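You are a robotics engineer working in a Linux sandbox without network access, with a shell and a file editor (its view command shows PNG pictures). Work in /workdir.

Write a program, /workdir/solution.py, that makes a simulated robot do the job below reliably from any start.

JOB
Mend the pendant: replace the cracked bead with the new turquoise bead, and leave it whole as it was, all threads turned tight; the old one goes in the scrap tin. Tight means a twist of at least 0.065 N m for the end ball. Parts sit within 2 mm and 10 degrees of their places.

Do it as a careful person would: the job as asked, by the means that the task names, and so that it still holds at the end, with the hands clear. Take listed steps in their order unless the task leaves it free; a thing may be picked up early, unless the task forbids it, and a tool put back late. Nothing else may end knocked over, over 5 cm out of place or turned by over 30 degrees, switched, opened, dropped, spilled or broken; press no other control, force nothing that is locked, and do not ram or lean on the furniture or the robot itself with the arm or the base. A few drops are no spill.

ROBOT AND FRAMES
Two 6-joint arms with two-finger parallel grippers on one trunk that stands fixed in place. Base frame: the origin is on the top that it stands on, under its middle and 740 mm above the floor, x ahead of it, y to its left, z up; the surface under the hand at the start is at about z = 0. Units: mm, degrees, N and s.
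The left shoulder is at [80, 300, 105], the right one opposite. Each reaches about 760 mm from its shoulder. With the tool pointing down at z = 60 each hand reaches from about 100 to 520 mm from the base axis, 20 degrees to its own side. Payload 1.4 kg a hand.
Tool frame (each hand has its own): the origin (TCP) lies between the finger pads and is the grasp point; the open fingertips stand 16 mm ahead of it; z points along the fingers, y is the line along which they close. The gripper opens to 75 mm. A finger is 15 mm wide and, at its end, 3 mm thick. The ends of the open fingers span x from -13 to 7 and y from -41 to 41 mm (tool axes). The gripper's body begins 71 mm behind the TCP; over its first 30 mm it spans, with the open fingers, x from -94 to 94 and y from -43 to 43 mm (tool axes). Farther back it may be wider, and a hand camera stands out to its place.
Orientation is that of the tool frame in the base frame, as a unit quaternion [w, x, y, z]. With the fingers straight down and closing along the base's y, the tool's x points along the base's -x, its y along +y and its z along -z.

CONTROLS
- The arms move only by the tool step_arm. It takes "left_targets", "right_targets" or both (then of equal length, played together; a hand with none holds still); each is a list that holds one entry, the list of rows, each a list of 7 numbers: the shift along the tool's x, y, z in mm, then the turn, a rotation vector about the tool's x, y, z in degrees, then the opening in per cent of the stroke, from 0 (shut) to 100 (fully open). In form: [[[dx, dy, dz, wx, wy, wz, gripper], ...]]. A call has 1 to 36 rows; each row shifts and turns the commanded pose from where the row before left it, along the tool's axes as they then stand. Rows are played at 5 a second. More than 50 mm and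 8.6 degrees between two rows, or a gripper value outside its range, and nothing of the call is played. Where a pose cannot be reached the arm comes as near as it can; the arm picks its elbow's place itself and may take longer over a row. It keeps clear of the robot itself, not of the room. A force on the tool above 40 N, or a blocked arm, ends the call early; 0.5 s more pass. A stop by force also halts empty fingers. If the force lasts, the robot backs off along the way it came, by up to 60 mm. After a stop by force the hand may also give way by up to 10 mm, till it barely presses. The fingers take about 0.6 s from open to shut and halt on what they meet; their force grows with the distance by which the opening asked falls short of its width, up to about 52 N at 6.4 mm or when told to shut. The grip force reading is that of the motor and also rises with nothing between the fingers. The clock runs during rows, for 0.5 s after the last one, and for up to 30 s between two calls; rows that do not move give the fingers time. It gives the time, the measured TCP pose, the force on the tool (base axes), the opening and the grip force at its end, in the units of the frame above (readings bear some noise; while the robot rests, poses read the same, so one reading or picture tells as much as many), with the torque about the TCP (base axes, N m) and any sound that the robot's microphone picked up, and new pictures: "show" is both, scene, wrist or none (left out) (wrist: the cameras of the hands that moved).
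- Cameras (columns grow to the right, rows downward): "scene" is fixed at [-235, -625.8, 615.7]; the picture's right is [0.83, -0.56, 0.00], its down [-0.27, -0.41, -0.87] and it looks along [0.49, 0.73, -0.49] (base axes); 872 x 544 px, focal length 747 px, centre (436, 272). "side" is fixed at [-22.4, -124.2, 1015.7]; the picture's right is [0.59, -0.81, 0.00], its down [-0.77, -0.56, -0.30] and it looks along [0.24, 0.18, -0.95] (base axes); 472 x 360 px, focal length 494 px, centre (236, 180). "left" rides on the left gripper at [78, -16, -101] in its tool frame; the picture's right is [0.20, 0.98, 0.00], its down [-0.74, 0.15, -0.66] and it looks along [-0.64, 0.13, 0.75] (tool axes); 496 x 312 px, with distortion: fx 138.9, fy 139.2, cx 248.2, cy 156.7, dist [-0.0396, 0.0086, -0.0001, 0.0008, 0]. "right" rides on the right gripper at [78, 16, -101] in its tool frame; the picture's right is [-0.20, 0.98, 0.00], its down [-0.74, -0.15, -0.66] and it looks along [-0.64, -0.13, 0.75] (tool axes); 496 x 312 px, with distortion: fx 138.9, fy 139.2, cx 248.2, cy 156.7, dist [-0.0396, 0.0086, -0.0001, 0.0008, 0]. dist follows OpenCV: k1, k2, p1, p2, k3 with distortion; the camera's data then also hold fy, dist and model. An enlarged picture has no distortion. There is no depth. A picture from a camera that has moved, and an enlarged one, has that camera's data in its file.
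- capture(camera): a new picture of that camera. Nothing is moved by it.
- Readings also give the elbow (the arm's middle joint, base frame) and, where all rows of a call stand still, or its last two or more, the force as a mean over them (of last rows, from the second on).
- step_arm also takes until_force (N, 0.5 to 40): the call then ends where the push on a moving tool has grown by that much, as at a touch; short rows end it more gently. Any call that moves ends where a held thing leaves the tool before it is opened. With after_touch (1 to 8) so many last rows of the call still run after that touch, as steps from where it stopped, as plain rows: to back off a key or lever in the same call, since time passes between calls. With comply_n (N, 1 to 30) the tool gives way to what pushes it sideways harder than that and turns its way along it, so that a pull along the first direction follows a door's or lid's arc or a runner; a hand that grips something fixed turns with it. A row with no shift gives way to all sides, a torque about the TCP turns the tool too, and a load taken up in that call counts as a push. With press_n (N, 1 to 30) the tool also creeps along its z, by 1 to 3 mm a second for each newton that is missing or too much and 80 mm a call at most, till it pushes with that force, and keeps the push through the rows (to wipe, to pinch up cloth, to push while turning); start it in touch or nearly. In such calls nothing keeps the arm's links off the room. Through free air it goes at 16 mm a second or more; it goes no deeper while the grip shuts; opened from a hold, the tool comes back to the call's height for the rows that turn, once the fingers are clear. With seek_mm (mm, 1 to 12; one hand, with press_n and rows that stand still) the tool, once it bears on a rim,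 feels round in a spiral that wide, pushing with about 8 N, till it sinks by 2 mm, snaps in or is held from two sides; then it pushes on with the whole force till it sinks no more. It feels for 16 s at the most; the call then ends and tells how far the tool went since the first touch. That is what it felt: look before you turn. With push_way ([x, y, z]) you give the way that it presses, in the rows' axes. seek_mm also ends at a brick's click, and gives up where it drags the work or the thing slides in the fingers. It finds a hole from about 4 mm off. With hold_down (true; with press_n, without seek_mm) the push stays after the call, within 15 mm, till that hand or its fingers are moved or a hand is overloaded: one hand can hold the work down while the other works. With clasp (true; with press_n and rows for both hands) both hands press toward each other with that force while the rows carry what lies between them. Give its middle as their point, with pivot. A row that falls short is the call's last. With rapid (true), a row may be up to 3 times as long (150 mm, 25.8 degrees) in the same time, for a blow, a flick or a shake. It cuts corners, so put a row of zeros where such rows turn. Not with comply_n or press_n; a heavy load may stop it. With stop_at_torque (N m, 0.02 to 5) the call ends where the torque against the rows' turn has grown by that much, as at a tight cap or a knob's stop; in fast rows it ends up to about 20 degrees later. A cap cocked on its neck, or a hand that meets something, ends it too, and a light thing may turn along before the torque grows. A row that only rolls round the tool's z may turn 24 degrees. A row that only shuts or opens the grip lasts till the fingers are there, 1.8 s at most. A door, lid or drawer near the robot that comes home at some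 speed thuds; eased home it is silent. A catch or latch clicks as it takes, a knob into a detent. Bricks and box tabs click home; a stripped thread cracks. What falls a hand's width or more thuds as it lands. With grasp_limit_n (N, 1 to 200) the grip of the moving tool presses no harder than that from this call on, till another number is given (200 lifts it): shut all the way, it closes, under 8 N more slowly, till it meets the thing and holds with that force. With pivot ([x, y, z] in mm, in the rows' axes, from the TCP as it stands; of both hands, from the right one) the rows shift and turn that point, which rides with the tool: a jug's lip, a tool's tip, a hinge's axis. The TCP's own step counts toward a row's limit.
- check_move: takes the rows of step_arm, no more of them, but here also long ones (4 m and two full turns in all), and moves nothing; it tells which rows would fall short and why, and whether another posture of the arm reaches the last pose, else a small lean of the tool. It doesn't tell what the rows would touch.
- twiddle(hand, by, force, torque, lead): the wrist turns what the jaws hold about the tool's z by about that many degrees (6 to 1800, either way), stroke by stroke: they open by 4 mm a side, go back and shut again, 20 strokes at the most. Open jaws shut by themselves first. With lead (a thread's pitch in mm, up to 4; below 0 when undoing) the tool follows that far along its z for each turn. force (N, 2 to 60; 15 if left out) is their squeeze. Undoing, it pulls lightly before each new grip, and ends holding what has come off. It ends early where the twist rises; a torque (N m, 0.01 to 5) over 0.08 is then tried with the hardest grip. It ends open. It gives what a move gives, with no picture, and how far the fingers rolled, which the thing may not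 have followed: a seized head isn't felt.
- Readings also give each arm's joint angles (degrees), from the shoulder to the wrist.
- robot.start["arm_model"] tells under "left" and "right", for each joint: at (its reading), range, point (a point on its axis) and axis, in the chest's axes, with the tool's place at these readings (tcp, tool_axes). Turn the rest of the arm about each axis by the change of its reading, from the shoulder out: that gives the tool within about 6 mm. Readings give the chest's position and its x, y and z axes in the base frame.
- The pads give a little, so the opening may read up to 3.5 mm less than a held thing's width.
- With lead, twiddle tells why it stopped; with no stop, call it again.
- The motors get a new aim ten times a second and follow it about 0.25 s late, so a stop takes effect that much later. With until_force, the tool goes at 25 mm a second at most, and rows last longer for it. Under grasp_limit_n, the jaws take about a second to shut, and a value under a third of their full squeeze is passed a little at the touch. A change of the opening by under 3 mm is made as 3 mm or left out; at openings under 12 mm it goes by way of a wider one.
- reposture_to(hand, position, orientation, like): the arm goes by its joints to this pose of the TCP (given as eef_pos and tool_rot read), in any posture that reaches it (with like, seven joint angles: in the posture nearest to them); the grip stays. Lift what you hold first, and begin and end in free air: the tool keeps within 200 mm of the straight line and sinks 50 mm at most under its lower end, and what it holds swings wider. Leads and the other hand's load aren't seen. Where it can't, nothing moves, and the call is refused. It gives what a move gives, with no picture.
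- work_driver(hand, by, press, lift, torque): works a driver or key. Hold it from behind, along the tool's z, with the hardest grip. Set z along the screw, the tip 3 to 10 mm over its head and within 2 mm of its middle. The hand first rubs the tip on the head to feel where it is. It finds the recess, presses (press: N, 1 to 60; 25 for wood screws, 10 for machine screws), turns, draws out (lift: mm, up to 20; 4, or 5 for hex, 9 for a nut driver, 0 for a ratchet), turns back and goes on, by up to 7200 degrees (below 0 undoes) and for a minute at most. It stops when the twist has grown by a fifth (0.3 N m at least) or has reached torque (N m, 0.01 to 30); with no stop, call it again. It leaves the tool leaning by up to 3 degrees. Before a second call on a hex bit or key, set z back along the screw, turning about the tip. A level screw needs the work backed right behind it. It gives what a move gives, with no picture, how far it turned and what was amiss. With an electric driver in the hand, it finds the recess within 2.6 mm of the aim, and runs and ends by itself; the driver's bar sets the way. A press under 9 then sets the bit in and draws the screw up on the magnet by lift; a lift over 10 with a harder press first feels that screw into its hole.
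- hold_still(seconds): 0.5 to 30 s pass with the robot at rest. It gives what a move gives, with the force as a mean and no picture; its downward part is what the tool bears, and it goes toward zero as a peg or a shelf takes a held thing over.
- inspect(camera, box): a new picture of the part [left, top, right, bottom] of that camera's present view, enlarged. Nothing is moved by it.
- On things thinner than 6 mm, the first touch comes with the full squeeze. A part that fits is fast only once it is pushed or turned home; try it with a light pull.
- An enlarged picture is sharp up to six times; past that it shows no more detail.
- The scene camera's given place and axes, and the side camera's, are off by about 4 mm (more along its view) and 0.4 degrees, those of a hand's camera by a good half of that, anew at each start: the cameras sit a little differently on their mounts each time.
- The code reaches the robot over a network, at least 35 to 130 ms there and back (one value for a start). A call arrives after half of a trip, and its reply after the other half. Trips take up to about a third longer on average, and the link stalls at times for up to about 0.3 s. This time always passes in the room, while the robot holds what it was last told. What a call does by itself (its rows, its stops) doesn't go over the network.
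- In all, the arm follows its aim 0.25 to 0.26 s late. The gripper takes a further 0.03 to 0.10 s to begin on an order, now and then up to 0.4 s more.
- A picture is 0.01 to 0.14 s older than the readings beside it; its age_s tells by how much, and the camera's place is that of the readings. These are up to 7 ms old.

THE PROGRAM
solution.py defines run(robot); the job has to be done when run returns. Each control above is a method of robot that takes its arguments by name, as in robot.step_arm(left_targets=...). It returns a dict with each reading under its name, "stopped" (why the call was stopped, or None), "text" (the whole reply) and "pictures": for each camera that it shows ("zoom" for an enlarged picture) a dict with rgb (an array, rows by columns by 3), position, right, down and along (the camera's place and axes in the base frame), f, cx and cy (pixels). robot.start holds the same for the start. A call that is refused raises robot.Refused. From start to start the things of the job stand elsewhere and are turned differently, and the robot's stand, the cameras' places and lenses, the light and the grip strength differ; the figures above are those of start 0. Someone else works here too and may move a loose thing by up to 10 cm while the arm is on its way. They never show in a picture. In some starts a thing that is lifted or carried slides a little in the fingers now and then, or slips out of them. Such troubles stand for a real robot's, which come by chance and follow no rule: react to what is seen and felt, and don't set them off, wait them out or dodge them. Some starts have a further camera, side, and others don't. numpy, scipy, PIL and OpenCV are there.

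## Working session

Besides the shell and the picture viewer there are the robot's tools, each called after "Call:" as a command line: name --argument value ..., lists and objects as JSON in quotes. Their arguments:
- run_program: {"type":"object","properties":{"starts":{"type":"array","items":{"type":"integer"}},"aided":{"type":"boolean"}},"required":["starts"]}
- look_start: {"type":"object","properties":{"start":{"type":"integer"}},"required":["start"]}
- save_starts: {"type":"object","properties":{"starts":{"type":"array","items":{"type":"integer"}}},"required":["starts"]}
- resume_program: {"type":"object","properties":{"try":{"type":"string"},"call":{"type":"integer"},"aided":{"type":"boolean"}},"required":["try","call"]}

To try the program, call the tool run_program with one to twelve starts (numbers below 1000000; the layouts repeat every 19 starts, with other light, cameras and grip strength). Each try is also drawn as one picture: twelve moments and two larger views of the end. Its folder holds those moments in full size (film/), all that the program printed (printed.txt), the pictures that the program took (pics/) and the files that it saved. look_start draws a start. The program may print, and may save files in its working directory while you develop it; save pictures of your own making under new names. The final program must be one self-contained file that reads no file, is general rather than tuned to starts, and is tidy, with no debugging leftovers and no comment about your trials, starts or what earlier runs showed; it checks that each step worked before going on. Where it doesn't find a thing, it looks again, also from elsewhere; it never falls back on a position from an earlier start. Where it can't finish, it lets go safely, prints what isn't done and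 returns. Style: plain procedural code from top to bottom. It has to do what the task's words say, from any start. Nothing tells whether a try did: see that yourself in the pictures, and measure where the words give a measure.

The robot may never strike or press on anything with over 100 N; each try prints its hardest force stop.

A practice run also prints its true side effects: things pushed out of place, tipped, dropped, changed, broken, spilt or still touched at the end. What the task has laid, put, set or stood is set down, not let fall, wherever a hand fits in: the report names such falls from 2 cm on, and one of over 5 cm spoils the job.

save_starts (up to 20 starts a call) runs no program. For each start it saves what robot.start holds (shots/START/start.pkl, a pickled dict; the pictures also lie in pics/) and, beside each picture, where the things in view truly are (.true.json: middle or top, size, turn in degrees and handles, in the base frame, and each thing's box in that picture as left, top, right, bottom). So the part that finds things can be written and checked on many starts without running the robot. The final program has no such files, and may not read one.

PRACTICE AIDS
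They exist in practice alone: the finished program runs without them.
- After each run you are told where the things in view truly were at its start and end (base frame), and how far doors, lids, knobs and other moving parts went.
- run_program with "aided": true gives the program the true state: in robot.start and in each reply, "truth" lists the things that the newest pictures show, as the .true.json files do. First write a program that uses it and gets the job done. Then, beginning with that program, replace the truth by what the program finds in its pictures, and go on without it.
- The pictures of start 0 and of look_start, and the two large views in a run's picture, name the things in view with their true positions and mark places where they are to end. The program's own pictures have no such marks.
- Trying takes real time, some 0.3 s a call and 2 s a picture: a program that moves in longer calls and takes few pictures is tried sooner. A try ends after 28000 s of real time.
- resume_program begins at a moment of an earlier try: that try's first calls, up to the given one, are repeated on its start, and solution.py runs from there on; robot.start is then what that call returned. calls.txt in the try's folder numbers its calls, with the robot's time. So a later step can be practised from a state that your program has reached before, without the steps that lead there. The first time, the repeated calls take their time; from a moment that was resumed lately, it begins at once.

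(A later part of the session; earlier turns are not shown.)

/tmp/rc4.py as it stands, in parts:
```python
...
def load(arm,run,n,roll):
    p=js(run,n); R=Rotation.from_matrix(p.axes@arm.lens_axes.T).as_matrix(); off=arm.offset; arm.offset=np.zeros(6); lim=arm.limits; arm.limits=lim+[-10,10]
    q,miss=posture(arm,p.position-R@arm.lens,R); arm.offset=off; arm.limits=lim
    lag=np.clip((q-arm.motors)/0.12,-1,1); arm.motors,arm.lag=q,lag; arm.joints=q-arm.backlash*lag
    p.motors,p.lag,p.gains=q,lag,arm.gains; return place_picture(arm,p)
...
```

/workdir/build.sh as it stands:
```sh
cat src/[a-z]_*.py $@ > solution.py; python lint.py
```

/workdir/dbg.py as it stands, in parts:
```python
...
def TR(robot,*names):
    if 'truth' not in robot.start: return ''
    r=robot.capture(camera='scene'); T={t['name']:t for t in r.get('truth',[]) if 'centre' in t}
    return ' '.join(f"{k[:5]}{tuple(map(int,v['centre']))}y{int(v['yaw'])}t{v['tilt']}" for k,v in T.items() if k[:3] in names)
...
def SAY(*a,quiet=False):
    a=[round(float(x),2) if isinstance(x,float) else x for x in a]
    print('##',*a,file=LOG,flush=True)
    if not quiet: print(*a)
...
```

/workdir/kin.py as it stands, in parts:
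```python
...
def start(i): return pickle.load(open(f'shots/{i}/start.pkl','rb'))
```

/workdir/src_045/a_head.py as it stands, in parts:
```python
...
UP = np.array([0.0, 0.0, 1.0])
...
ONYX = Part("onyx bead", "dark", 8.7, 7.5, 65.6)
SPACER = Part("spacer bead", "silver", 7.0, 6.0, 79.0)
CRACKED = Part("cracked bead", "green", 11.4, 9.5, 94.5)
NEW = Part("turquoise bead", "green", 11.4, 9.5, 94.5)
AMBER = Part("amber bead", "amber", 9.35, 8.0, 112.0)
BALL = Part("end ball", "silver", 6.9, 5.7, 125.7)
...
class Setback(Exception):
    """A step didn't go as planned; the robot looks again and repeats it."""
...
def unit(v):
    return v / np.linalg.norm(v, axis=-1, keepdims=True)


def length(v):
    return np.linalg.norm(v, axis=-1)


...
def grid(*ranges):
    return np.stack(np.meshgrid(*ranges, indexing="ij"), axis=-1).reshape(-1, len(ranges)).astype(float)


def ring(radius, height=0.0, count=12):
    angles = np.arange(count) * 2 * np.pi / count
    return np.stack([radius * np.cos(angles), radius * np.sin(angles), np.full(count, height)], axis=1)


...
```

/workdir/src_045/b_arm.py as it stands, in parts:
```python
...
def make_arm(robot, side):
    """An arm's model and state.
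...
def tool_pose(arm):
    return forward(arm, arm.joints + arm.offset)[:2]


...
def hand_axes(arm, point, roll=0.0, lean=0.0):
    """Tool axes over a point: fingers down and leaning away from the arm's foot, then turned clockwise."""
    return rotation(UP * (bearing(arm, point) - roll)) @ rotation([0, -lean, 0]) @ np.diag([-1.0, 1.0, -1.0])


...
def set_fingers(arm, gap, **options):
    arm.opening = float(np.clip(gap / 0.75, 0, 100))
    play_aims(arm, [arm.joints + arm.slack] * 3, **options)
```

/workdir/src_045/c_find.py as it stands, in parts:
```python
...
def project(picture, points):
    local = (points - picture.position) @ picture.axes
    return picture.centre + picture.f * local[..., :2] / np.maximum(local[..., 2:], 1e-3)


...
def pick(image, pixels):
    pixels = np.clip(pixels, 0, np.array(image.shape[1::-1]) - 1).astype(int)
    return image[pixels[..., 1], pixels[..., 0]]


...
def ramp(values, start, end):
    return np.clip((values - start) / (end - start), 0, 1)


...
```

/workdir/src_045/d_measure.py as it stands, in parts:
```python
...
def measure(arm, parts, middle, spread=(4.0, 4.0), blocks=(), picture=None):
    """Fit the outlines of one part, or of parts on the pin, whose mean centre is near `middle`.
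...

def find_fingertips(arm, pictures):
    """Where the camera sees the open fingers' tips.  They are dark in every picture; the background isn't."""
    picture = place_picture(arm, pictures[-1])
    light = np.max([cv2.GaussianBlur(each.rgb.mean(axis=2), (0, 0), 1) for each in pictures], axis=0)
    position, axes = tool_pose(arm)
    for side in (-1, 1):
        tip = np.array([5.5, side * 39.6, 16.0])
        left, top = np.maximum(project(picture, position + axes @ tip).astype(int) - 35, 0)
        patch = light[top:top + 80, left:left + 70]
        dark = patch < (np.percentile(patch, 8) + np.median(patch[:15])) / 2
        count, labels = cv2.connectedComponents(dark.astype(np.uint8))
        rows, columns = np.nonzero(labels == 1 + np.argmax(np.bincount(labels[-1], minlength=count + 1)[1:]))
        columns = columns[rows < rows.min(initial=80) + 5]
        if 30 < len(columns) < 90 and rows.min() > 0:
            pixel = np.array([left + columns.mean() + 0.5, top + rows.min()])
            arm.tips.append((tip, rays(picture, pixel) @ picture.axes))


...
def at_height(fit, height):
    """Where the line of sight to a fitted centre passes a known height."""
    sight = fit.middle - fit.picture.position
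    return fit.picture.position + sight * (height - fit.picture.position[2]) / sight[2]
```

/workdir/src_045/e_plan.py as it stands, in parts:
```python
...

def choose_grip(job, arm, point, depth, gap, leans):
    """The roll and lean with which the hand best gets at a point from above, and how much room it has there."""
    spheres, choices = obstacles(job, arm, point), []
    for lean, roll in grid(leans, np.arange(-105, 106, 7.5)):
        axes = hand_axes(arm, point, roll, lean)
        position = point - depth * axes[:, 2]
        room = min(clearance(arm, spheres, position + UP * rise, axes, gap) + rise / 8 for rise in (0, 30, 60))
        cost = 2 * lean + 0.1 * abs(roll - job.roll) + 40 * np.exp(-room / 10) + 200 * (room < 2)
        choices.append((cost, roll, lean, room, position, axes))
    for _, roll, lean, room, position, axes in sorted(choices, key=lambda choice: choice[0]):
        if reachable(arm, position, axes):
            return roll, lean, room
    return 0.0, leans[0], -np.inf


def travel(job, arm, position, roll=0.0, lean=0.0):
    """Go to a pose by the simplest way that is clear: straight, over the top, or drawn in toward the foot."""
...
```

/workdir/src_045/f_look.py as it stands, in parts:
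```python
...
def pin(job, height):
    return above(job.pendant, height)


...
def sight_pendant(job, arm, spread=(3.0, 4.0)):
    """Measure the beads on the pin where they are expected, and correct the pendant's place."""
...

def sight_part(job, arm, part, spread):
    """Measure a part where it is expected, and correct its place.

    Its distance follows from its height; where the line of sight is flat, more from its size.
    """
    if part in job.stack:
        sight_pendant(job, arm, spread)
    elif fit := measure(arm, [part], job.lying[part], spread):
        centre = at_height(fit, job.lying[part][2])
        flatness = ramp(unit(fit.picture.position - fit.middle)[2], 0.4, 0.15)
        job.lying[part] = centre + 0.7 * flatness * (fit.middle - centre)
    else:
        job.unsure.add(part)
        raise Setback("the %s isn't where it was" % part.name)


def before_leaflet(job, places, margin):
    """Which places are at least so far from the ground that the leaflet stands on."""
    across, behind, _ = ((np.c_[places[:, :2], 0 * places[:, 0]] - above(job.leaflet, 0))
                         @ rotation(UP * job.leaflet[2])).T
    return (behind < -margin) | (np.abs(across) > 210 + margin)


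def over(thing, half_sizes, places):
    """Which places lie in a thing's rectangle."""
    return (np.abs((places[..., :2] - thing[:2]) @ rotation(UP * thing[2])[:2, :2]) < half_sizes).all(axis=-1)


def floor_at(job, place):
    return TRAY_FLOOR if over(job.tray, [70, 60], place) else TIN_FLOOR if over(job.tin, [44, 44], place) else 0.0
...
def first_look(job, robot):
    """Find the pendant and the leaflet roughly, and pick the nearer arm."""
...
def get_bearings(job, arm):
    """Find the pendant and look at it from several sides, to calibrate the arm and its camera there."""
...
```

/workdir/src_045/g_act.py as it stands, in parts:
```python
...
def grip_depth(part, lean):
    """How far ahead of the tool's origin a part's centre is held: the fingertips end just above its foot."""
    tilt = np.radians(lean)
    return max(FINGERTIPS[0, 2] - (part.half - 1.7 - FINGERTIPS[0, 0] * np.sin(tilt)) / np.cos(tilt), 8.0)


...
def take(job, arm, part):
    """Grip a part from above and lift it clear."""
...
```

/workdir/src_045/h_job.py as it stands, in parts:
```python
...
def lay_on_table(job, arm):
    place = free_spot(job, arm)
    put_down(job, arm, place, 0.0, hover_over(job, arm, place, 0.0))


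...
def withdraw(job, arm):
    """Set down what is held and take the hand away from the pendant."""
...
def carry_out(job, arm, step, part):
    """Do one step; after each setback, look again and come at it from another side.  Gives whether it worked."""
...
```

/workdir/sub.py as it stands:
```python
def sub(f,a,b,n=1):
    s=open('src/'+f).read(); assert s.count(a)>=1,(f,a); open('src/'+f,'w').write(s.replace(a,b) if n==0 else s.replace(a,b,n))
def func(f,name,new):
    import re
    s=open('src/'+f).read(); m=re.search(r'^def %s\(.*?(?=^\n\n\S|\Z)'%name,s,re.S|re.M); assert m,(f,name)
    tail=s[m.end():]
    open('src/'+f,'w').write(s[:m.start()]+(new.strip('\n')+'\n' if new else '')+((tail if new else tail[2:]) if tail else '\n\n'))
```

View /workdir/tmp/b.png

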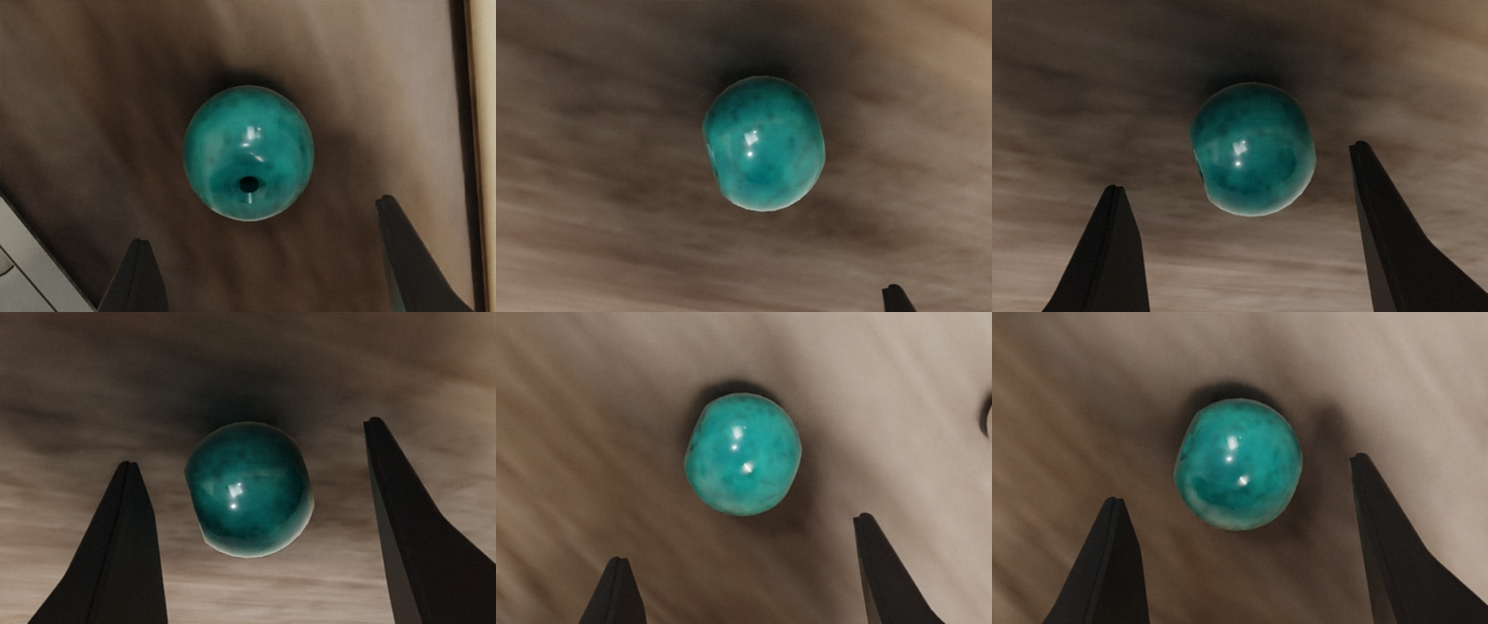

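View /workdir/tmp/a.png

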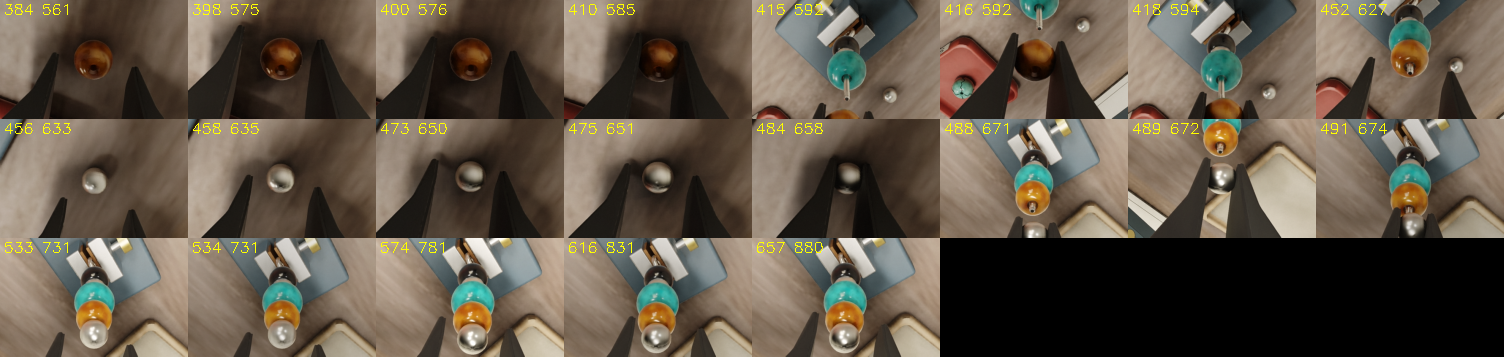

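```bash
cd /workdir && cat sub.py && export PYTHONPATH=. && python3 - <<'E'
from sub import sub
sub('d_measure.py','def find_fingertips(arm, pictures):','''def bore_scores(fit, part, bores):
    """How well a picture agrees with each direction of a part's bore: flats cut its outline, and the hole is dark."""
    picture, sight = fit.picture, unit(fit.middle - fit.picture.position)
    across = unit(np.cross(sight, picture.axes[:, 1]))
    circle, radii = ring(1.0, count=72), np.arange(part.radius - 4.0, part.radius + 2.5, 0.1)
    spokes = circle @ [across, np.cross(sight, across), sight]
    image = cv2.GaussianBlur(picture.rgb.astype(np.float32), (0, 0), 0.7)
    pixels = project(picture, fit.middle + spokes[:, None] * radii[:, None]).astype(np.float32) - 0.5
    edges = length(gaussian_filter1d(cv2.remap(image, pixels, None, cv2.INTER_LINEAR), 1.5, axis=1, order=1))
    edges /= edges.max(axis=1, keepdims=True) + 0.5
    shifts = grid(*[np.arange(-1.2, 1.3, 0.15)] * 2, [-0.3, -0.15, 0.0, 0.15]) @ np.c_[circle[:, :2], np.ones(72)].T
    light, scores = np.log(image.mean(axis=2) + 10), []
    for bore in bores:
        ends = [-bore] if part is BALL else [-bore, bore]
        outward, along = np.max(ends @ spokes.T, axis=0), abs(bore @ sight)
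        cut = np.arccos(np.minimum(part.half / part.radius / np.hypot(outward, along), 1)) - np.arctan2(along, outward)
        outline = part.radius * np.cos(np.maximum(cut, 0)) + shifts
        score = edges[np.arange(72), np.round((outline - radii[0]) / 0.1).astype(int)].mean(axis=1).max()
        end = min(ends, key=lambda end: end @ sight)
        disc = circle[::6, :2] @ np.linalg.svd([end])[2][1:]
        hole, rim = (pick(light, project(picture, fit.middle + part.half * end + radius * disc)) for radius in (0.8, 2.8))
        scores.append(score + 0.3 * ramp(end @ sight, -0.2, -0.5) * np.tanh(2 * (np.percentile(rim, 25) - hole.mean())))
    return np.array(scores)


def find_fingertips(arm, pictures):''')
sub('e_plan.py','''def choose_grip(job, arm, point, depth, gap, leans):
    """The roll and lean with which the hand best gets at a point from above, and how much room it has there."""
''','''def choose_grip(job, arm, point, depth, gap, leans, dislike=lambda roll, axes: 0.0):
    """The roll and lean with which the hand best gets at a point from above, and how much room it has there."""
''')
sub('e_plan.py','''choices.append((cost, roll, lean, room, position, axes))''','''choices.append((cost + dislike(roll, axes), roll, lean, room, position, axes))''')
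E
grep -n "dislike" src/*.py; sed -n 75,116p src/g_act.py; sed -n 1,30p src/h_job.py
```

```text
def sub(f,a,b,n=1):
    s=open('src/'+f).read(); assert s.count(a)>=1,(f,a); open('src/'+f,'w').write(s.replace(a,b) if n==0 else s.replace(a,b,n))
def func(f,name,new):
    import re
    s=open('src/'+f).read(); m=re.search(r'^def %s\(.*?(?=^\n\n\S|\Z)'%name,s,re.S|re.M); assert m,(f,name)
    tail=s[m.end():]
    open('src/'+f,'w').write(s[:m.start()]+(new.strip('\n')+'\n' if new else '')+((tail if new else tail[2:]) if tail else '\n\n'))
src/e_plan.py:68:def choose_grip(job, arm, point, depth, gap, leans, dislike=lambda roll, axes: 0.0):
src/e_plan.py:76:        choices.append((cost + dislike(roll, axes), roll, lean, room, position, axes))
def take(job, arm, part):
    """Grip a part from above and lift it clear."""
    open_round(arm, part)
    centre, on_pin = centre_of(job, part), part in job.stack
    job.unsure.add("pendant" if on_pin else part)
    roll, lean, room = choose_grip(job, arm, centre, grip_depth(part, job.lean), arm.gap, np.arange(job.lean, 50, 2.5))
    if room < -10:
        job.refuted.append(centre[:2])
        raise Setback("the %s is out of reach" % part.name)
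    axes = hand_axes(arm, centre, roll, lean)
    behind = -grip_depth(part, lean) * axes[:, 2]
    aside = 0.0 if on_pin else away_from_rims(job, arm, centre, centre + behind, axes)
    top = max(centre[2] + 27, PIN_TOP + 14) if on_pin else centre[2] + 34
    travel(job, arm, above(centre, top) + behind, roll, lean)
    for rise, spread in ((16.0, (9.0, 8.0)), (8.0, (3.0, 4.0))):
        sight_part(job, arm, part, spread)
        line_to(arm, centre_of(job, part) + UP * rise + behind + aside, axes, 4.0)
    if not on_pin:
        touch_floor(job, arm, part)
    for _ in range(3):
        line_to(arm, centre_of(job, part) + behind, tool_pose(arm)[1], 3.0)
        sight_part(job, arm, part, (2.0, 4.0))
        settle_at(arm, centre_of(job, part) + behind, axes, 0.7)
        SAY('take', part.name, roll, lean, room, centre_of(job, part), quiet=True)
        close_on(arm, part, BEAD_SQUEEZE)
        position, tool_axes = tool_pose(arm)
        arm.held, arm.hold, arm.lean = part, (centre_of(job, part) - position) @ tool_axes * [1, 0, 1], lean
        arm.hold = seen_hold(arm, part.seat if on_pin else None)
        if on_pin:
            job.stack.remove(part)
            job.unsure.remove("pendant")
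            lift(arm, PIN_TOP + 12 + part.half - part.seat, 2.5)
            return
        if arm.hold[2] < grip_depth(part, lean) + 3:
            del job.lying[part]
            job.unsure.remove(part)
            lift(arm, 30, 6.0)
            return
        job.lying[part] = held_centre(arm)
        open_round(arm, part)
    raise Setback("the fingers don't get down round the " + part.name)

# ---------------------------------------------------------------- the job

def lay_on_table(job, arm):
    place = free_spot(job, arm)
    put_down(job, arm, place, 0.0, hover_over(job, arm, place, 0.0))


def take_upright(job, arm, part):
    """Take a part for the pin.  If the hand has to lean far to get at it, move it to a better place first."""
    take(job, arm, part)
    if arm.lean > job.lean + 15:
        lay_on_table(job, arm)
        take(job, arm, part)


def set_aside(job, arm, part):
    if part not in job.stack:
        return
    if part is BALL:
        unscrew_ball(job, arm)
    else:
        take(job, arm, part)
    lay_on_table(job, arm)


def scrap(job, arm, part):
    take(job, arm, part)
    for _ in range(3):
        find_tin(job, arm)
        axes = hover_over(job, arm, job.tin, TIN_FLOOR)
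```

```bash
cd /workdir && export PYTHONPATH=. && grep -n -A16 "^def sight_part" src/f_look.py && sed -n 60,73p src/g_act.py && python3 - <<'E'
from sub import sub, func
func('f_look.py','sight_part','''
def sight_part(job, arm, part, spread):
    """Measure a part where it is expected, and correct its place; gives the fit of a loose one.

    Its distance follows from its height; where the line of sight is flat, more from its size.
    """
    if part in job.stack:
        return sight_pendant(job, arm, spread)
    fit = measure(arm, [part], job.lying[part], spread)
    if not fit:
        job.unsure.add(part)
        raise Setback("the %s isn't where it was" % part.name)
    centre = at_height(fit, job.lying[part][2])
    flatness = ramp(unit(fit.picture.position - fit.middle)[2], 0.4, 0.15)
    job.lying[part] = centre + 0.7 * flatness * (fit.middle - centre)
    return fit


def sight_bore(job, arm, part):
    """The direction of a loose part's bore, from views round it."""
    bores, scores = np.vstack([ring(np.sin(angle), np.cos(angle), 1 + int(50 * np.sin(angle)))
                               for angle in np.linspace(0, np.pi, 25)]), 0.0
    for wanted in (-100, -50, 0, 50, 100):
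        point = job.lying[part] + UP * 36
        roll, lean, _ = choose_grip(job, arm, point, 0.0, arm.gap, [job.lean], lambda roll, _: abs(roll - wanted))
        travel(job, arm, point, roll, lean)
        scores += bore_scores(sight_part(job, arm, part, (9.0, 8.0)), part, bores)
    return bores[np.argmax(scores)]
''')
sub('g_act.py','''def take(job, arm, part):
    """Grip a part from above and lift it clear."""
''','''def take(job, arm, part, dislike=lambda roll, axes: 0.0):
    """Grip a part from above and lift it clear."""
''')
sub('g_act.py','''    roll, lean, room = choose_grip(job, arm, centre, grip_depth(part, job.lean), arm.gap, np.arange(job.lean, 50, 2.5))
''','''    roll, lean, room = choose_grip(job, arm, centre, grip_depth(part, job.lean), arm.gap, np.arange(job.lean, 50, 2.5),
                                   dislike)
''')
func('h_job.py','take_upright','''
def stand_up(job, arm, part):
    """Bring a tipped part upright, by setting it down with another lean of the hand than it was taken with."""
    leans = np.arange(0.0, 41.0, 2.5)

    def tilts(axes):
        x, _, z = bore @ axes
        rise = -x * np.sin(np.radians(leans)) - z * np.cos(np.radians(leans))
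        return np.degrees(np.arccos(np.clip(rise if part is BALL else np.abs(rise), -1, 1)))

    for _ in range(8):
        bore = sight_bore(job, arm, part)
        SAY('bore', part.name, bore, tilts(hand_axes(arm, pin(job, 0)))[0], TR(arm.robot, part.name[:3]))
        if tilts(hand_axes(arm, pin(job, 0)))[0] < 20:
            return
        take(job, arm, part, lambda _, axes: 4 * tilts(axes).min() + 400 * (axes[2, 2] > -0.76))
        SAY('lean', arm.lean, tilts(tool_pose(arm)[1]).min(), leans[np.argmin(tilts(tool_pose(arm)[1]))])
        arm.lean = leans[np.argmin(tilts(tool_pose(arm)[1]))]
        lay_on_table(job, arm)
    raise Setback("the %s doesn't stand upright" % part.name)


def take_upright(job, arm, part):
    """Take a part for the pin.  If it may have tipped or the hand has to lean far, put that right first."""
    take(job, arm, part)
    if part in job.disturbed or arm.lean > job.lean + 15:
        lay_on_table(job, arm)
        stand_up(job, arm, part)
        take(job, arm, part)
''')
E
grep -n -B2 -A32 "^def recover" src/h_job.py; grep -n -A22 "^def carry_out" src/h_job.py;  grep -n -A10 "^def run" src/h_job.py
```

```text
34:def sight_part(job, arm, part, spread):
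35-    """Measure a part where it is expected, and correct its place.
36-
37-    Its distance follows from its height; where the line of sight is flat, more from its size.
38-    """
39-    if part in job.stack:
40-        sight_pendant(job, arm, spread)
41-    elif fit := measure(arm, [part], job.lying[part], spread):
42-        centre = at_height(fit, job.lying[part][2])
43-        flatness = ramp(unit(fit.picture.position - fit.middle)[2], 0.4, 0.15)
44-        job.lying[part] = centre + 0.7 * flatness * (fit.middle - centre)
45-    else:
46-        job.unsure.add(part)
47-        raise Setback("the %s isn't where it was" % part.name)
48-
49-
50-def before_leaflet(job, places, margin):
               key=lambda aside: min(clearance(arm, spheres, position + aside, axes, arm.gap), 10.0))


def touch_floor(job, arm, part):
    """With the open fingers round a loose part, feel for what it lies on."""
    if feel(arm, -25, 4.5):
        raise Setback("the %s isn't as high as it seemed" % part.name)
    relax(arm)
    position, axes = tool_pose(arm)
    SAY('floor', (position + FINGERTIPS @ axes.T)[:, 2].min(), job.lying[part][2] - part.half, quiet=True)
    job.lying[part][2] = (position + FINGERTIPS @ axes.T)[:, 2].min() + part.half
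    lift(arm, 7, 3.0)
    sight_part(job, arm, part, (5.0, 4.0))

87-
88-
89:def recover(job, arm):
90-    """After a setback: note what was dropped, and get the hand clear."""
91-    part, arm.held = arm.held, None
92-    relax(arm)
93-    if part:
94-        set_fingers(arm, 0)
95-    if part and grips(arm, part):
96-        arm.held = part
97-    else:
98-        set_fingers(arm, open_gap(NEW))
99-        if part:
100-            job.lying[part] = above(held_centre(arm), part.half)
101-            job.unsure.add(part)
102-    lift(arm, max(TRAVEL_HEIGHT - 10 - tool_pose(arm)[0][2], 1.0), 5.0)
103-
104-
105-def withdraw(job, arm):
106-    """Set down what is held and take the hand away from the pendant."""
107-    for _ in range(3):
108-        try:
109-            recover(job, arm)
110-            if arm.held:
111-                lay_on_table(job, arm)
112-            view_over(job, arm, job.pendant + 70 * unit(arm.points[0][:2] - job.pendant))
113-            return
114-        except (Setback, arm.robot.Refused) as setback:
115-            print("Setback:", setback)
116-
117-
118-def carry_out(job, arm, step, part):
119-    """Do one step; after each setback, look again and come at it from another side.  Gives whether it worked."""
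120-    for attempt, roll in enumerate((0, 0, 45, -45, 80, -80)):
121-        job.roll = roll
118:def carry_out(job, arm, step, part):
119-    """Do one step; after each setback, look again and come at it from another side.  Gives whether it worked."""
120-    for attempt, roll in enumerate((0, 0, 45, -45, 80, -80)):
121-        job.roll = roll
122-        try:
123-            if attempt:
124-                recover(job, arm)
125-            if "pendant" in job.unsure:
126-                get_bearings(job, arm)
127-            if arm.held:
128-                lay_on_table(job, arm)
129-            if part in job.unsure:
130-                find_part(job, arm, part)
131-            step(job, arm, part)
132-            return True
133-        except (Setback, arm.robot.Refused) as setback:
134-            print("Setback:", setback)
135-            SAY(arm.reply['time'], arm.gap, tool_pose(arm)[0], TR(arm.robot, part.name[:3]))
136-    return False
137-
138-
139-def run(robot):
140-    # `stack` is what sits on the pin, `lying` has the loose parts' centres, and what is `unsure` must be looked for.
139:def run(robot):
140-    # `stack` is what sits on the pin, `lying` has the loose parts' centres, and what is `unsure` must be looked for.
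141-    job = SimpleNamespace(
142-        arms={side: make_arm(robot, side) for side in ("left", "right")}, stack=[ONYX, SPACER, CRACKED, AMBER, BALL],
143-        lying={}, unsure={"pendant"}, refuted=[], leaflet=None, tray=None, tin=None, clamp=None, calibrated=False,
144-        ball_loose=False, lean=0.0, roll=0.0, twist=0.0)
145-    arm = first_look(job, robot)
146-    steps = [(set_aside, BALL), (set_aside, AMBER), (scrap, CRACKED), (thread_on, NEW), (thread_on, AMBER),
147-             (screw_on, BALL)]
148-    while steps and carry_out(job, arm, *steps[0]):
149-        del steps[0]
```

```bash
cd /workdir && export PYTHONPATH=. && python3 - <<'E'
from sub import sub
sub('h_job.py','''            print("Setback:", setback)
            SAY(arm.reply['time']''','''            print("Setback:", setback)
            job.disturbed.add(part)
            SAY(arm.reply['time']''')
sub('h_job.py','''        lying={}, unsure={"pendant"}, refuted=[], leaflet=None, tray=None, tin=None, clamp=None, calibrated=False,
        ball_loose=False, lean=0.0, roll=0.0, twist=0.0)''','''        lying={}, unsure={"pendant"}, disturbed=set(), refuted=[], leaflet=None, tray=None, tin=None, clamp=None,
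        calibrated=False, ball_loose=False, lean=0.0, roll=0.0, twist=0.0)''')
E
cat > dbg7.py <<'E'
_bs=bore_scores; VIEWS=[]; BN=[0]
def bore_scores(fit,part,bores):
    VIEWS.append(dict(middle=fit.middle,pic={k:v for k,v in vars(fit.picture).items() if k!='layers'})); return _bs(fit,part,bores)
_sb=sight_bore
def sight_bore(job,arm,part):
    del VIEWS[:]
    b=_sb(job,arm,part); tr=TR(arm.robot,part.name[:3])
    pickle.dump(dict(part=part.name,views=VIEWS,bore=b,truth=tr),open('bore%02d.pkl'%BN[0],'wb')); BN[0]+=1
    return b
def tip(job,arm,part,lean=40.0,roll=0.0):
    take(job,arm,part,lambda r,_: abs(r-roll)); arm.lean=lean; lay_on_table(job,arm); SAY('tipped',part.name,TR(arm.robot,part.name[:3]))
E
cat > dbg6.py <<'E'
def run(robot):
    st = pickle.load(open('/workdir/shots/120/start.pkl','rb'))
    for k in ('arm_model','pictures'): robot.start[k] = st[k]
    job = SimpleNamespace(
        arms={side: make_arm(robot, side) for side in ("left", "right")}, stack=[ONYX, SPACER, CRACKED, AMBER, BALL],
        lying={}, unsure={"pendant"}, disturbed=set(), refuted=[], leaflet=None, tray=None, tin=None, clamp=None, calibrated=False,
        ball_loose=True, lean=0.0, roll=0.0, twist=0.0)
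    arm = first_look(job, robot); job.arms['left'].raised=True
    job.stack = [ONYX, SPACER]
    arm.opening = arm.gap / .75
    set_fingers(arm, 75)
    get_bearings(job, arm)
    job.lying[NEW] = np.array([363., 214., 9.5]); job.lying[AMBER] = np.array([225., -83., 8.]); job.lying[BALL] = np.array([227., -24., 5.7])
    job.unsure |= {AMBER, BALL}; job.disturbed.add(NEW)
    print(carry_out(job, arm, thread_on, NEW))
    def amber(job,arm,part):
        SAY('bore', sight_bore(job,arm,part))
        tip(job,arm,part); tip(job,arm,part,30.,20.); stand_up(job,arm,part)
    print(carry_out(job, arm, amber, AMBER))
    for k in range(6):
        def ball(job,arm,part):
            SAY('bore', sight_bore(job,arm,part)); tip(job,arm,part)
        print(carry_out(job, arm, ball, BALL))
    withdraw(job, arm)
E
sh build.sh dbg.py dbg7.py dbg6.py
```

```text
Traceback (most recent call last):
  File "/workdir/lint.py", line 3, in <module>
    import solution
  File "/workdir/solution.py", line 13, in <module>
    import cv2
ModuleNotFoundError: No module named 'cv2'
```

Call:
save_starts --starts '[120]'

```text
shots/120: start.pkl, pics/000_scene.true.json, pics/000_right.true.json, pics/000_left.true.json, pics/000_side.true.json
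```

```bash
cd /workdir && sh build.sh dbg.py dbg7.py dbg6.py
```

```text
(no output)
```

Call:
resume_program --try "045_start120" --call 326 --aided true

```text
start 120: the program ran to its end; ended at 2088 s after 1125 calls; force stops 0; side effects: none; picture: runs/048_start120/film.png
truly, at the start (base frame, mm): pendant clamp middle [129.0, -28.0, 63.0], turned -63.0 degrees; onyx bead middle [129.0, -28.0, 66.0], turned -63.0 degrees; spacer bead middle [129.0, -28.0, 79.0], turned -63.0 degrees; turquoise bead middle [319.0, 138.0, 10.0], turned -6.0 degrees; amber bead middle [129.0, -28.0, 112.0], turned -63.0 degrees; end ball middle [129.0, -28.0, 126.0], turned -63.0 degrees; cracked bead middle [129.0, -28.0, 94.0], turned -63.0 degrees; scrap tin top [223.0, -186.0, 4.0], turned -60.0 degrees; scrap tin middle [223.0, -186.0, 9.0], turned -60.0 degrees; bead tray middle [226.0, 129.0, 7.0], turned -99.0 degrees; leaflet middle [460.0, -73.0, 133.0], turned -91.0 degrees
truly, at the end (base frame, mm): 
oise bead [212.38 308.38   0.  ] -0.11 False
part turquoise bead [215.38 259.62   0.  ] -0.11 False
part turquoise bead [204.12 160.62   0.  ] -0.11 False
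part turquoise bead [242.38 203.38   0.  ] -0.11 False
part turquoise bead [242.38 147.88   0.  ] -0.11 False
Setback: the turquoise bead isn't where it was
708.1 35.5 [ 95.8  -47.94  34.77] turqu(87, -50, 11)y-9t102
part turquoise bead [ 83.1  -52.42   0.  ] 0.58 [ 89.65 -52.9   16.56]
hold fit False
Setback: stopped in row 5 (right hand): the held thing left the tool; the commanded pose is now the measured one
757.0 0.0 [ 80.22 -60.47  41.99] turqu(76, -33, 11)y-21t78
part turquoise bead [ 74.73 -25.7    0.  ] 0.09 [ 78.92 -36.68  17.44]
Setback: the turquoise bead is out of reach
772.0 37.0 [ 80.89 -76.4  173.01] turqu(76, -33, 11)y-21t78
part turquoise bead [ 71.78 -42.01   0.  ] 0.26 [ 81.54 -29.61  -1.4 ]
Setback: the turquoise bead is out of reach
779.4 37.0 [ 78.36 -54.03 171.48] turqu(76, -33, 11)y-21t78
part turquoise bead [ 70.19 -39.85   0.  ] 0.24 [ 80.08 -35.74  17.53]
Setback: the turquoise bead is out of reach
786.6 37.0 [ 79.25 -53.73 172.49] turqu(76, -33, 11)y-21t78
part turquoise bead [ 72.25 -40.14   0.  ] 0.4 [ 80.3 -35.7  17. ]
Setback: the turquoise bead is out of reach
793.8 37.0 [ 79.54 -52.75 173.78] turqu(76, -33, 11)y-21t78
False
part amber bead [227.38 -85.12   0.  ] 0.51 [229.47 -85.28   6.21]
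bore [ 0.  0. -1.]
hold fit False
tipped amber bead amber(192, 15, 9)y28t41
tipped amber bead amber(228, -82, 9)y12t102
bore amber bead [-0.19  0.97  0.13] 82.5 amber(228, -82, 9)y12t102
lean 0.0 42.43 40.0
hold fit False
bore amber bead [ 0.73 -0.57 -0.38] 67.5 amber(188, 18, 9)y57t102
lean 2.5 32.0 40.0
hold fit False
bore amber bead [ 0.44 -0.23 -0.87] 30.0 amber(192, 13, 9)y61t139
lean 10.0 2.58 40.0
hold fit False
bore amber bead [0. 0. 1.] 0.0 amber(193, 14, 8)y47t180
True
bore [-0.25  0.06 -0.97]
hold fit False
Setback: the end ball isn't where it was
1389.5 28.3 [231.69 -35.54  43.38] end b(232, -42, 6)y143t164
bore [ 0.22  0.31 -0.92]
Setback: the fingers missed the end ball
1476.0 27.9 [201.41  15.36  17.37] 
bore [-0.36 -0.12 -0.92]
hold fit False
tipped end ball 
True
bore [-0.19  0.17 -0.97]
hold fit False
tipped end ball 
True
bore [-0.53  0.3  -0.79]
hold fit False
tipped end ball 
True
bore [-0.12  0.06 -0.99]
hold fit False
tipped end ball 
True
bore [-0.36  0.12 -0.92]
hold fit False
tipped end ball 
True
bore [-0.12  0.06 -0.99]
hold fit False
tipped end ball 
True
```

```bash
cd /workdir && head -c 3000 runs/048_start120/printed.txt; grep -n "^##" runs/048_start120/moves.txt | grep -v "search\|part turq\|floor\|hold fit True" | sed -n 1,60p | cut -c1-200
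```

```text
pendant [-15.25  10.38   0.  ] 0.71 False
part turquoise bead [380.38 243.38   0.  ] -0.11 False
part turquoise bead [323.38 181.88   0.  ] -0.11 False
part turquoise bead [332.38 198.38   0.  ] -0.11 False
part turquoise bead [321.88 240.38   0.  ] -0.11 False
part turquoise bead [449.38 336.38   0.  ] -0.11 False
part turquoise bead [449.38 301.88   0.  ] -0.11 False
part turquoise bead [350.38 165.38   0.  ] -0.11 False
part turquoise bead [432.88 244.12   0.  ] -0.11 False
part turquoise bead [344.38 177.38   0.  ] -0.11 False
part turquoise bead [368.38 270.38   0.  ] -0.11 False
part turquoise bead [299.38 238.88   0.  ] -0.11 False
part turquoise bead [314.38 231.38   0.  ] -0.11 False
part turquoise bead [356.38 327.38   0.  ] -0.11 False
part turquoise bead [416.38 213.38   0.  ] -0.11 False
part turquoise bead [401.38 315.38   0.  ] -0.11 False
part turquoise bead [467.38 253.88   0.  ] -0.11 False
part turquoise bead [297.12 281.62   0.  ] -0.11 False
part turquoise bead [293.38 225.38   0.  ] -0.11 False
part turquoise bead [394.38 263.38   0.  ] -0.11 False
part turquoise bead [400.38 236.38   0.  ] -0.11 False
part turquoise bead [401.12 353.38   0.  ] -0.11 False
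part turquoise bead [406.38 299.38   0.  ] -0.11 False
part turquoise bead [431.88 297.12   0.  ] -0.11 False
part turquoise bead [559.38 312.88   0.  ] -0.11 False
part turquoise bead [334.88 234.12   0.  ] -0.11 False
part turquoise bead [256.88 147.88   0.  ] -0.11 False
part turquoise bead [268.88 333.88   0.  ] -0.11 False
part turquoise bead [256.12 272.38   0.  ] -0.11 False
part turquoise bead [337.88 443.38   0.  ] -0.11 False
part turquoise bead [261.38 161.38   0.  ] -0.11 False
part turquoise bead [314.88  21.88   0.  ] -0.11 False
part turquoise bead [311.88   2.38   0.  ] -0.11 False
part turquoise bead [340.38  -4.38   0.  ] -0.11 False
part turquoise bead [341.88  45.12   0.  ] -0.11 False
part turquoise bead [307.38  80.38   0.  ] -0.11 False
part turquoise bead [307.38 128.38   0.  ] -0.11 False
part turquoise bead [249.38 -12.62   0.  ] -0.11 False
part turquoise bead [243.38 -30.62   0.  ] -0.11 False
part turquoise bead [252.38 -62.12   0.  ] -0.11 False
part turquoise bead [244.88   6.88   0.  ] -0.11 False
part turquoise bead [ 264.38 -103.38    0.  ] -0.11 False
part turquoise bead [195.38  64.62   0.  ] -0.11 False
part turquoise bead [207.88 210.88   0.  ] -0.11 False
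part turquoise bead [212.38 308.38   0.  ] -0.11 False
part turquoise bead [215.38 259.62   0.  ] -0.11 False
part turquoise bead [204.12 160.62   0.  ] -0.11 False
part turquoise bead [242.38 203.38   0.  ] -0.11 False
part turquoise bead [242.38 147.88   0.  ] -0.11 False
Setback: the turquoise bead isn't where it was
708.1 35.5 [ 95.8  -47.94  34.77] turqu(87, -50, 11)y-9t102
part turquoise bead [ 83.1  -52.42   0.  ] 0.58 [ 89.65 -52.9   16.56]
hold fit False
Setback: stopped in row 5 (right hand): the held thing left the tool; the commanded pose is now the measured one
757.0 0.09:## pendant [-15.25  10.38   0.  ] 0.71 False
14:## pendant [131.75 -47.12   0.  ] 0.58 True
30:## tour 14 True 0.07
34:## tour 13 True 0.12
38:## tour 12 True 0.13
42:## tour 11 True 0.23
46:## tour 10 True 0.24
48:## clamp [133.1  -30.54 116.25] [134.35 -29.54]
53:## survey [360.12 -77.75 269.  ] [232.5  127.5   81.25] [ 225. -189.   30.] [ 92.  -51.5   0. ]
57:## tray [231.75 129.    78.75] 0.67
73:## tray [231.75 127.75  80.  ] 0.53
91:## tray [230.5 129.   80. ] 0.64
107:## tray [242.5  171.25  75.  ] 0.28
123:## tray [231.25 127.5   78.75] 0.62
139:## tray [271.25 123.75  78.75] 0.28
155:## tray [232.5 127.5  80. ] 0.66
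171:## tray [235.   126.25  78.75] 0.69
187:## tray [228.75 132.5   76.25] 0.59
193:## check_move every row is in reach
229:## 708.1 35.5 [ 95.8  -47.94  34.77] turqu(87, -50, 11)y-9t102
239:## tray [223.72 119.08  82.5 ] 0.47
245:## check_move every row is in reach
307:## settled 6 [ 0.4  -0.15 -0.43] vain [-4.78  9.55  7.34]
308:## take turquoise bead 30.0 47.5 -5.35 [ 86.6  -55.64  15.98]
311:## hold fit False
314:## 757.0 0.0 [ 80.22 -60.47  41.99] turqu(76, -33, 11)y-21t78
326:## tray [  48.48 -124.32   -1.25] 0.39
332:## check_move every row is in reach
333:## 772.0 37.0 [ 80.89 -76.4  173.01] turqu(76, -33, 11)y-21t78
343:## tray [227.03 113.12 165.  ] 0.42
349:## check_move every row is in reach
350:## 779.4 37.0 [ 78.36 -54.03 171.48] turqu(76, -33, 11)y-21t78
360:## tray [229.31 112.65 165.  ] 0.41
366:## check_move every row is in reach
367:## 786.6 37.0 [ 79.25 -53.73 172.49] turqu(76, -33, 11)y-21t78
377:## tray [227.   112.23 166.25] 0.44
383:## check_move every row is in reach
384:## 793.8 37.0 [ 79.54 -52.75 173.78] turqu(76, -33, 11)y-21t78
388:## tray [231.25 125.75  80.  ] 0.62
391:## part amber bead [227.38 -85.12   0.  ] 0.51 [229.47 -85.28   6.21]
392:## check_move every row is in reach
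398:## check_move every row is in reach
402:## check_move every row is in reach
406:## check_move every row is in reach
410:## check_move every row is in reach
414:## bore [ 0.  0. -1.]
417:## check_move every row is in reach
480:## settled 5 [-0.97 -0.14  0.16] vain [-1.17  0.51  2.24]
481:## take amber bead 0.0 0.0 11.18 [229.89 -84.85   8.48]
486:## hold amber bead None [-1.68  0.02  8.42] was [-0.92 -0.    8.42] size 6.16 y 8.56 17.6
489:## check_move every row is in reach
490:## check_move every row is in reach
491:## check_move every row is in reach
492:## check_move every row is in reach
493:## check_move every row is in reach
496:## hold fit False
537:## down amber bead [-2.63 -0.99  2.9 ]
543:## tipped amber bead amber(192, 15, 9)y28t41
546:## check_move every row is in reach
621:## settled 8 [-0.43 -1.92 -1.41] vain [-1.61 -0.42  5.15]
```

View /workdir/runs/048_start120/film.png

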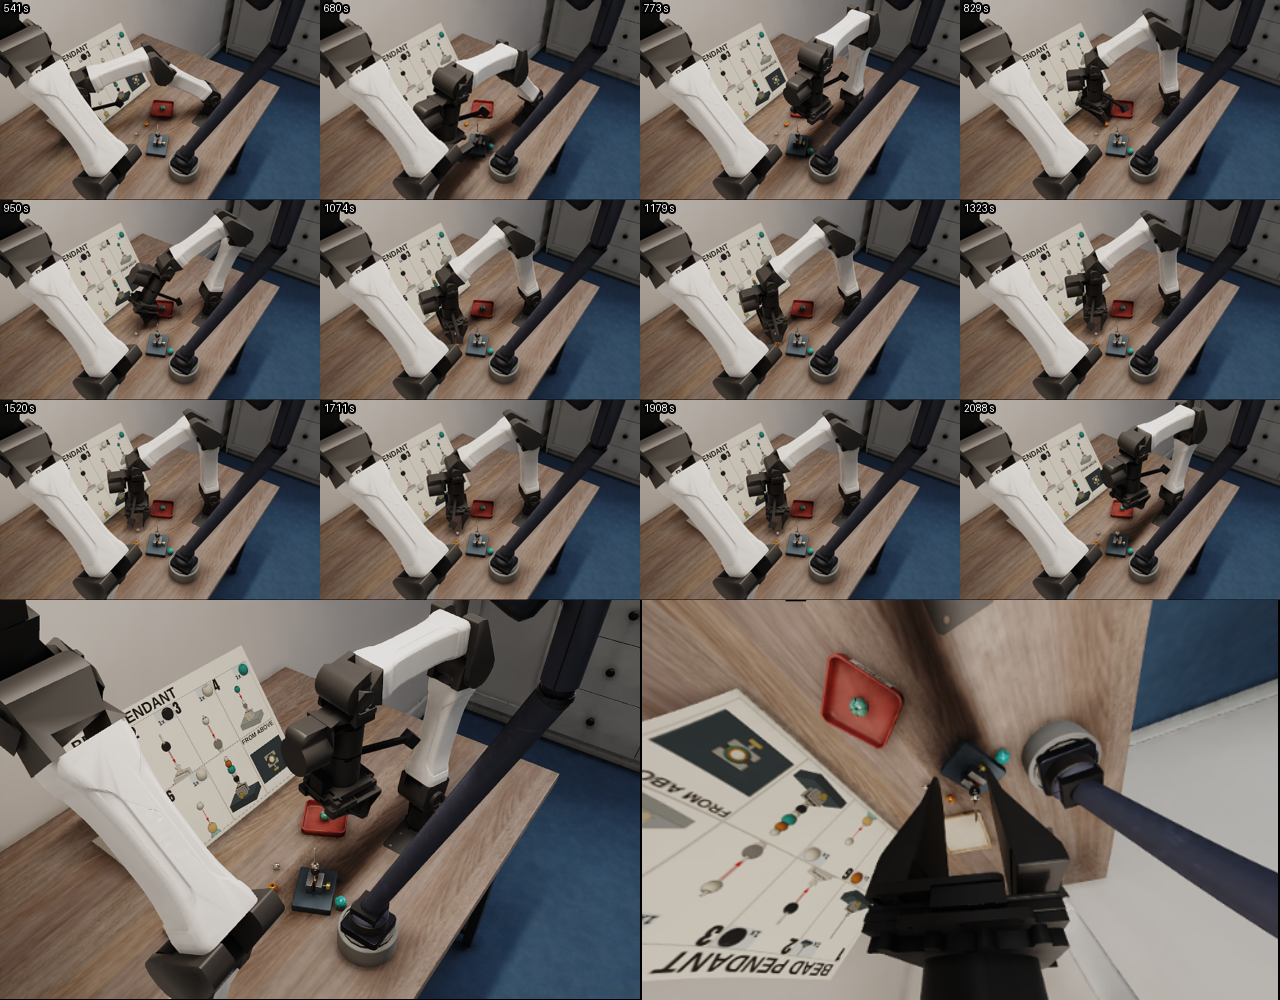

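```bash
cd /workdir && cat > bt.py <<'E'
import sys,pickle,glob,time,cv2,numpy as np
from types import SimpleNamespace as NS
import solution as S
run=sys.argv[1]; rows=[]
bores=np.vstack([S.ring(np.sin(a),np.cos(a),1+int(50*np.sin(a))) for a in np.linspace(0,np.pi/2,13)])
for f in sorted(glob.glob('runs/%s/bore*.pkl'%run))[:int(sys.argv[2])]:
    d=pickle.load(open(f,'rb')); part={p.name:p for p in (S.NEW,S.AMBER,S.BALL)}[d['part']]
    fits=[NS(middle=v['middle'],picture=NS(**v['pic'],layers={})) for v in d['views']]
    t=time.time(); sc=np.array([S.bore_scores(x,part,bores) for x in fits]); tot=sc.sum(0); b=bores[tot.argmax()]
    print(f[-6:-4],d['truth'],b.round(2),'tilt %.0f'%np.degrees(np.arccos(b[2])),'best %.2f up %.2f'%(tot.max(),tot[0]),'tipped %.2f'%tot[bores[:,2]<.87].max(),'%.1fs'%(time.time()-t))
    r=[]
    for x in fits:
        im=x.picture.rgb[:,:,::-1].copy(); c=S.project(x.picture,x.middle)
        for e in (b,-b):
            if e@(x.middle-x.picture.position)<0:
                for u in S.project(x.picture,x.middle+part.half*e+2.8*S.ring(1,0,12)[:,:2]@np.linalg.svd([e])[2][1:]): cv2.circle(im,tuple(map(int,u)),1,(255,255,0),-1)
        r.append(cv2.resize(cv2.getRectSubPix(im,(160,160),tuple(map(float,c))),(240,240)))
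    rows.append(np.hstack(r))
cv2.imwrite('tmp/a.png',np.vstack(rows))
E
python3 bt.py 048_start120 7; grep -n -i -B3 -A3 "refus" runs/045_start117/calls.txt | head -20
```

```text
00 amber(225, -83, 8)y-60t0 [0. 0. 1.] tilt 0 best 5.59 up 5.59 tipped 4.51 1.7s
01 amber(228, -82, 9)y12t102 [-0.19  0.97  0.13] tilt 82 best 4.04 up 3.46 tipped 4.04 1.6s
02 amber(188, 18, 9)y57t102 [-0.76  0.52  0.38] tilt 68 best 4.27 up 3.47 tipped 4.27 1.6s
03 amber(192, 13, 9)y61t139 [-0.4   0.29  0.87] tilt 30 best 5.11 up 3.80 tipped 5.11 1.6s
04 amber(193, 14, 8)y47t180 [0. 0. 1.] tilt 0 best 5.66 up 5.66 tipped 4.72 1.6s
05 end b(227, -24, 6)y-142t0 [-0.85 -0.53  0.  ] tilt 90 best 3.62 up 3.53 tipped 3.62 1.8s
06  [0.55 0.74 0.38] tilt 68 best 2.61 up 2.56 tipped 2.61 1.5s
```

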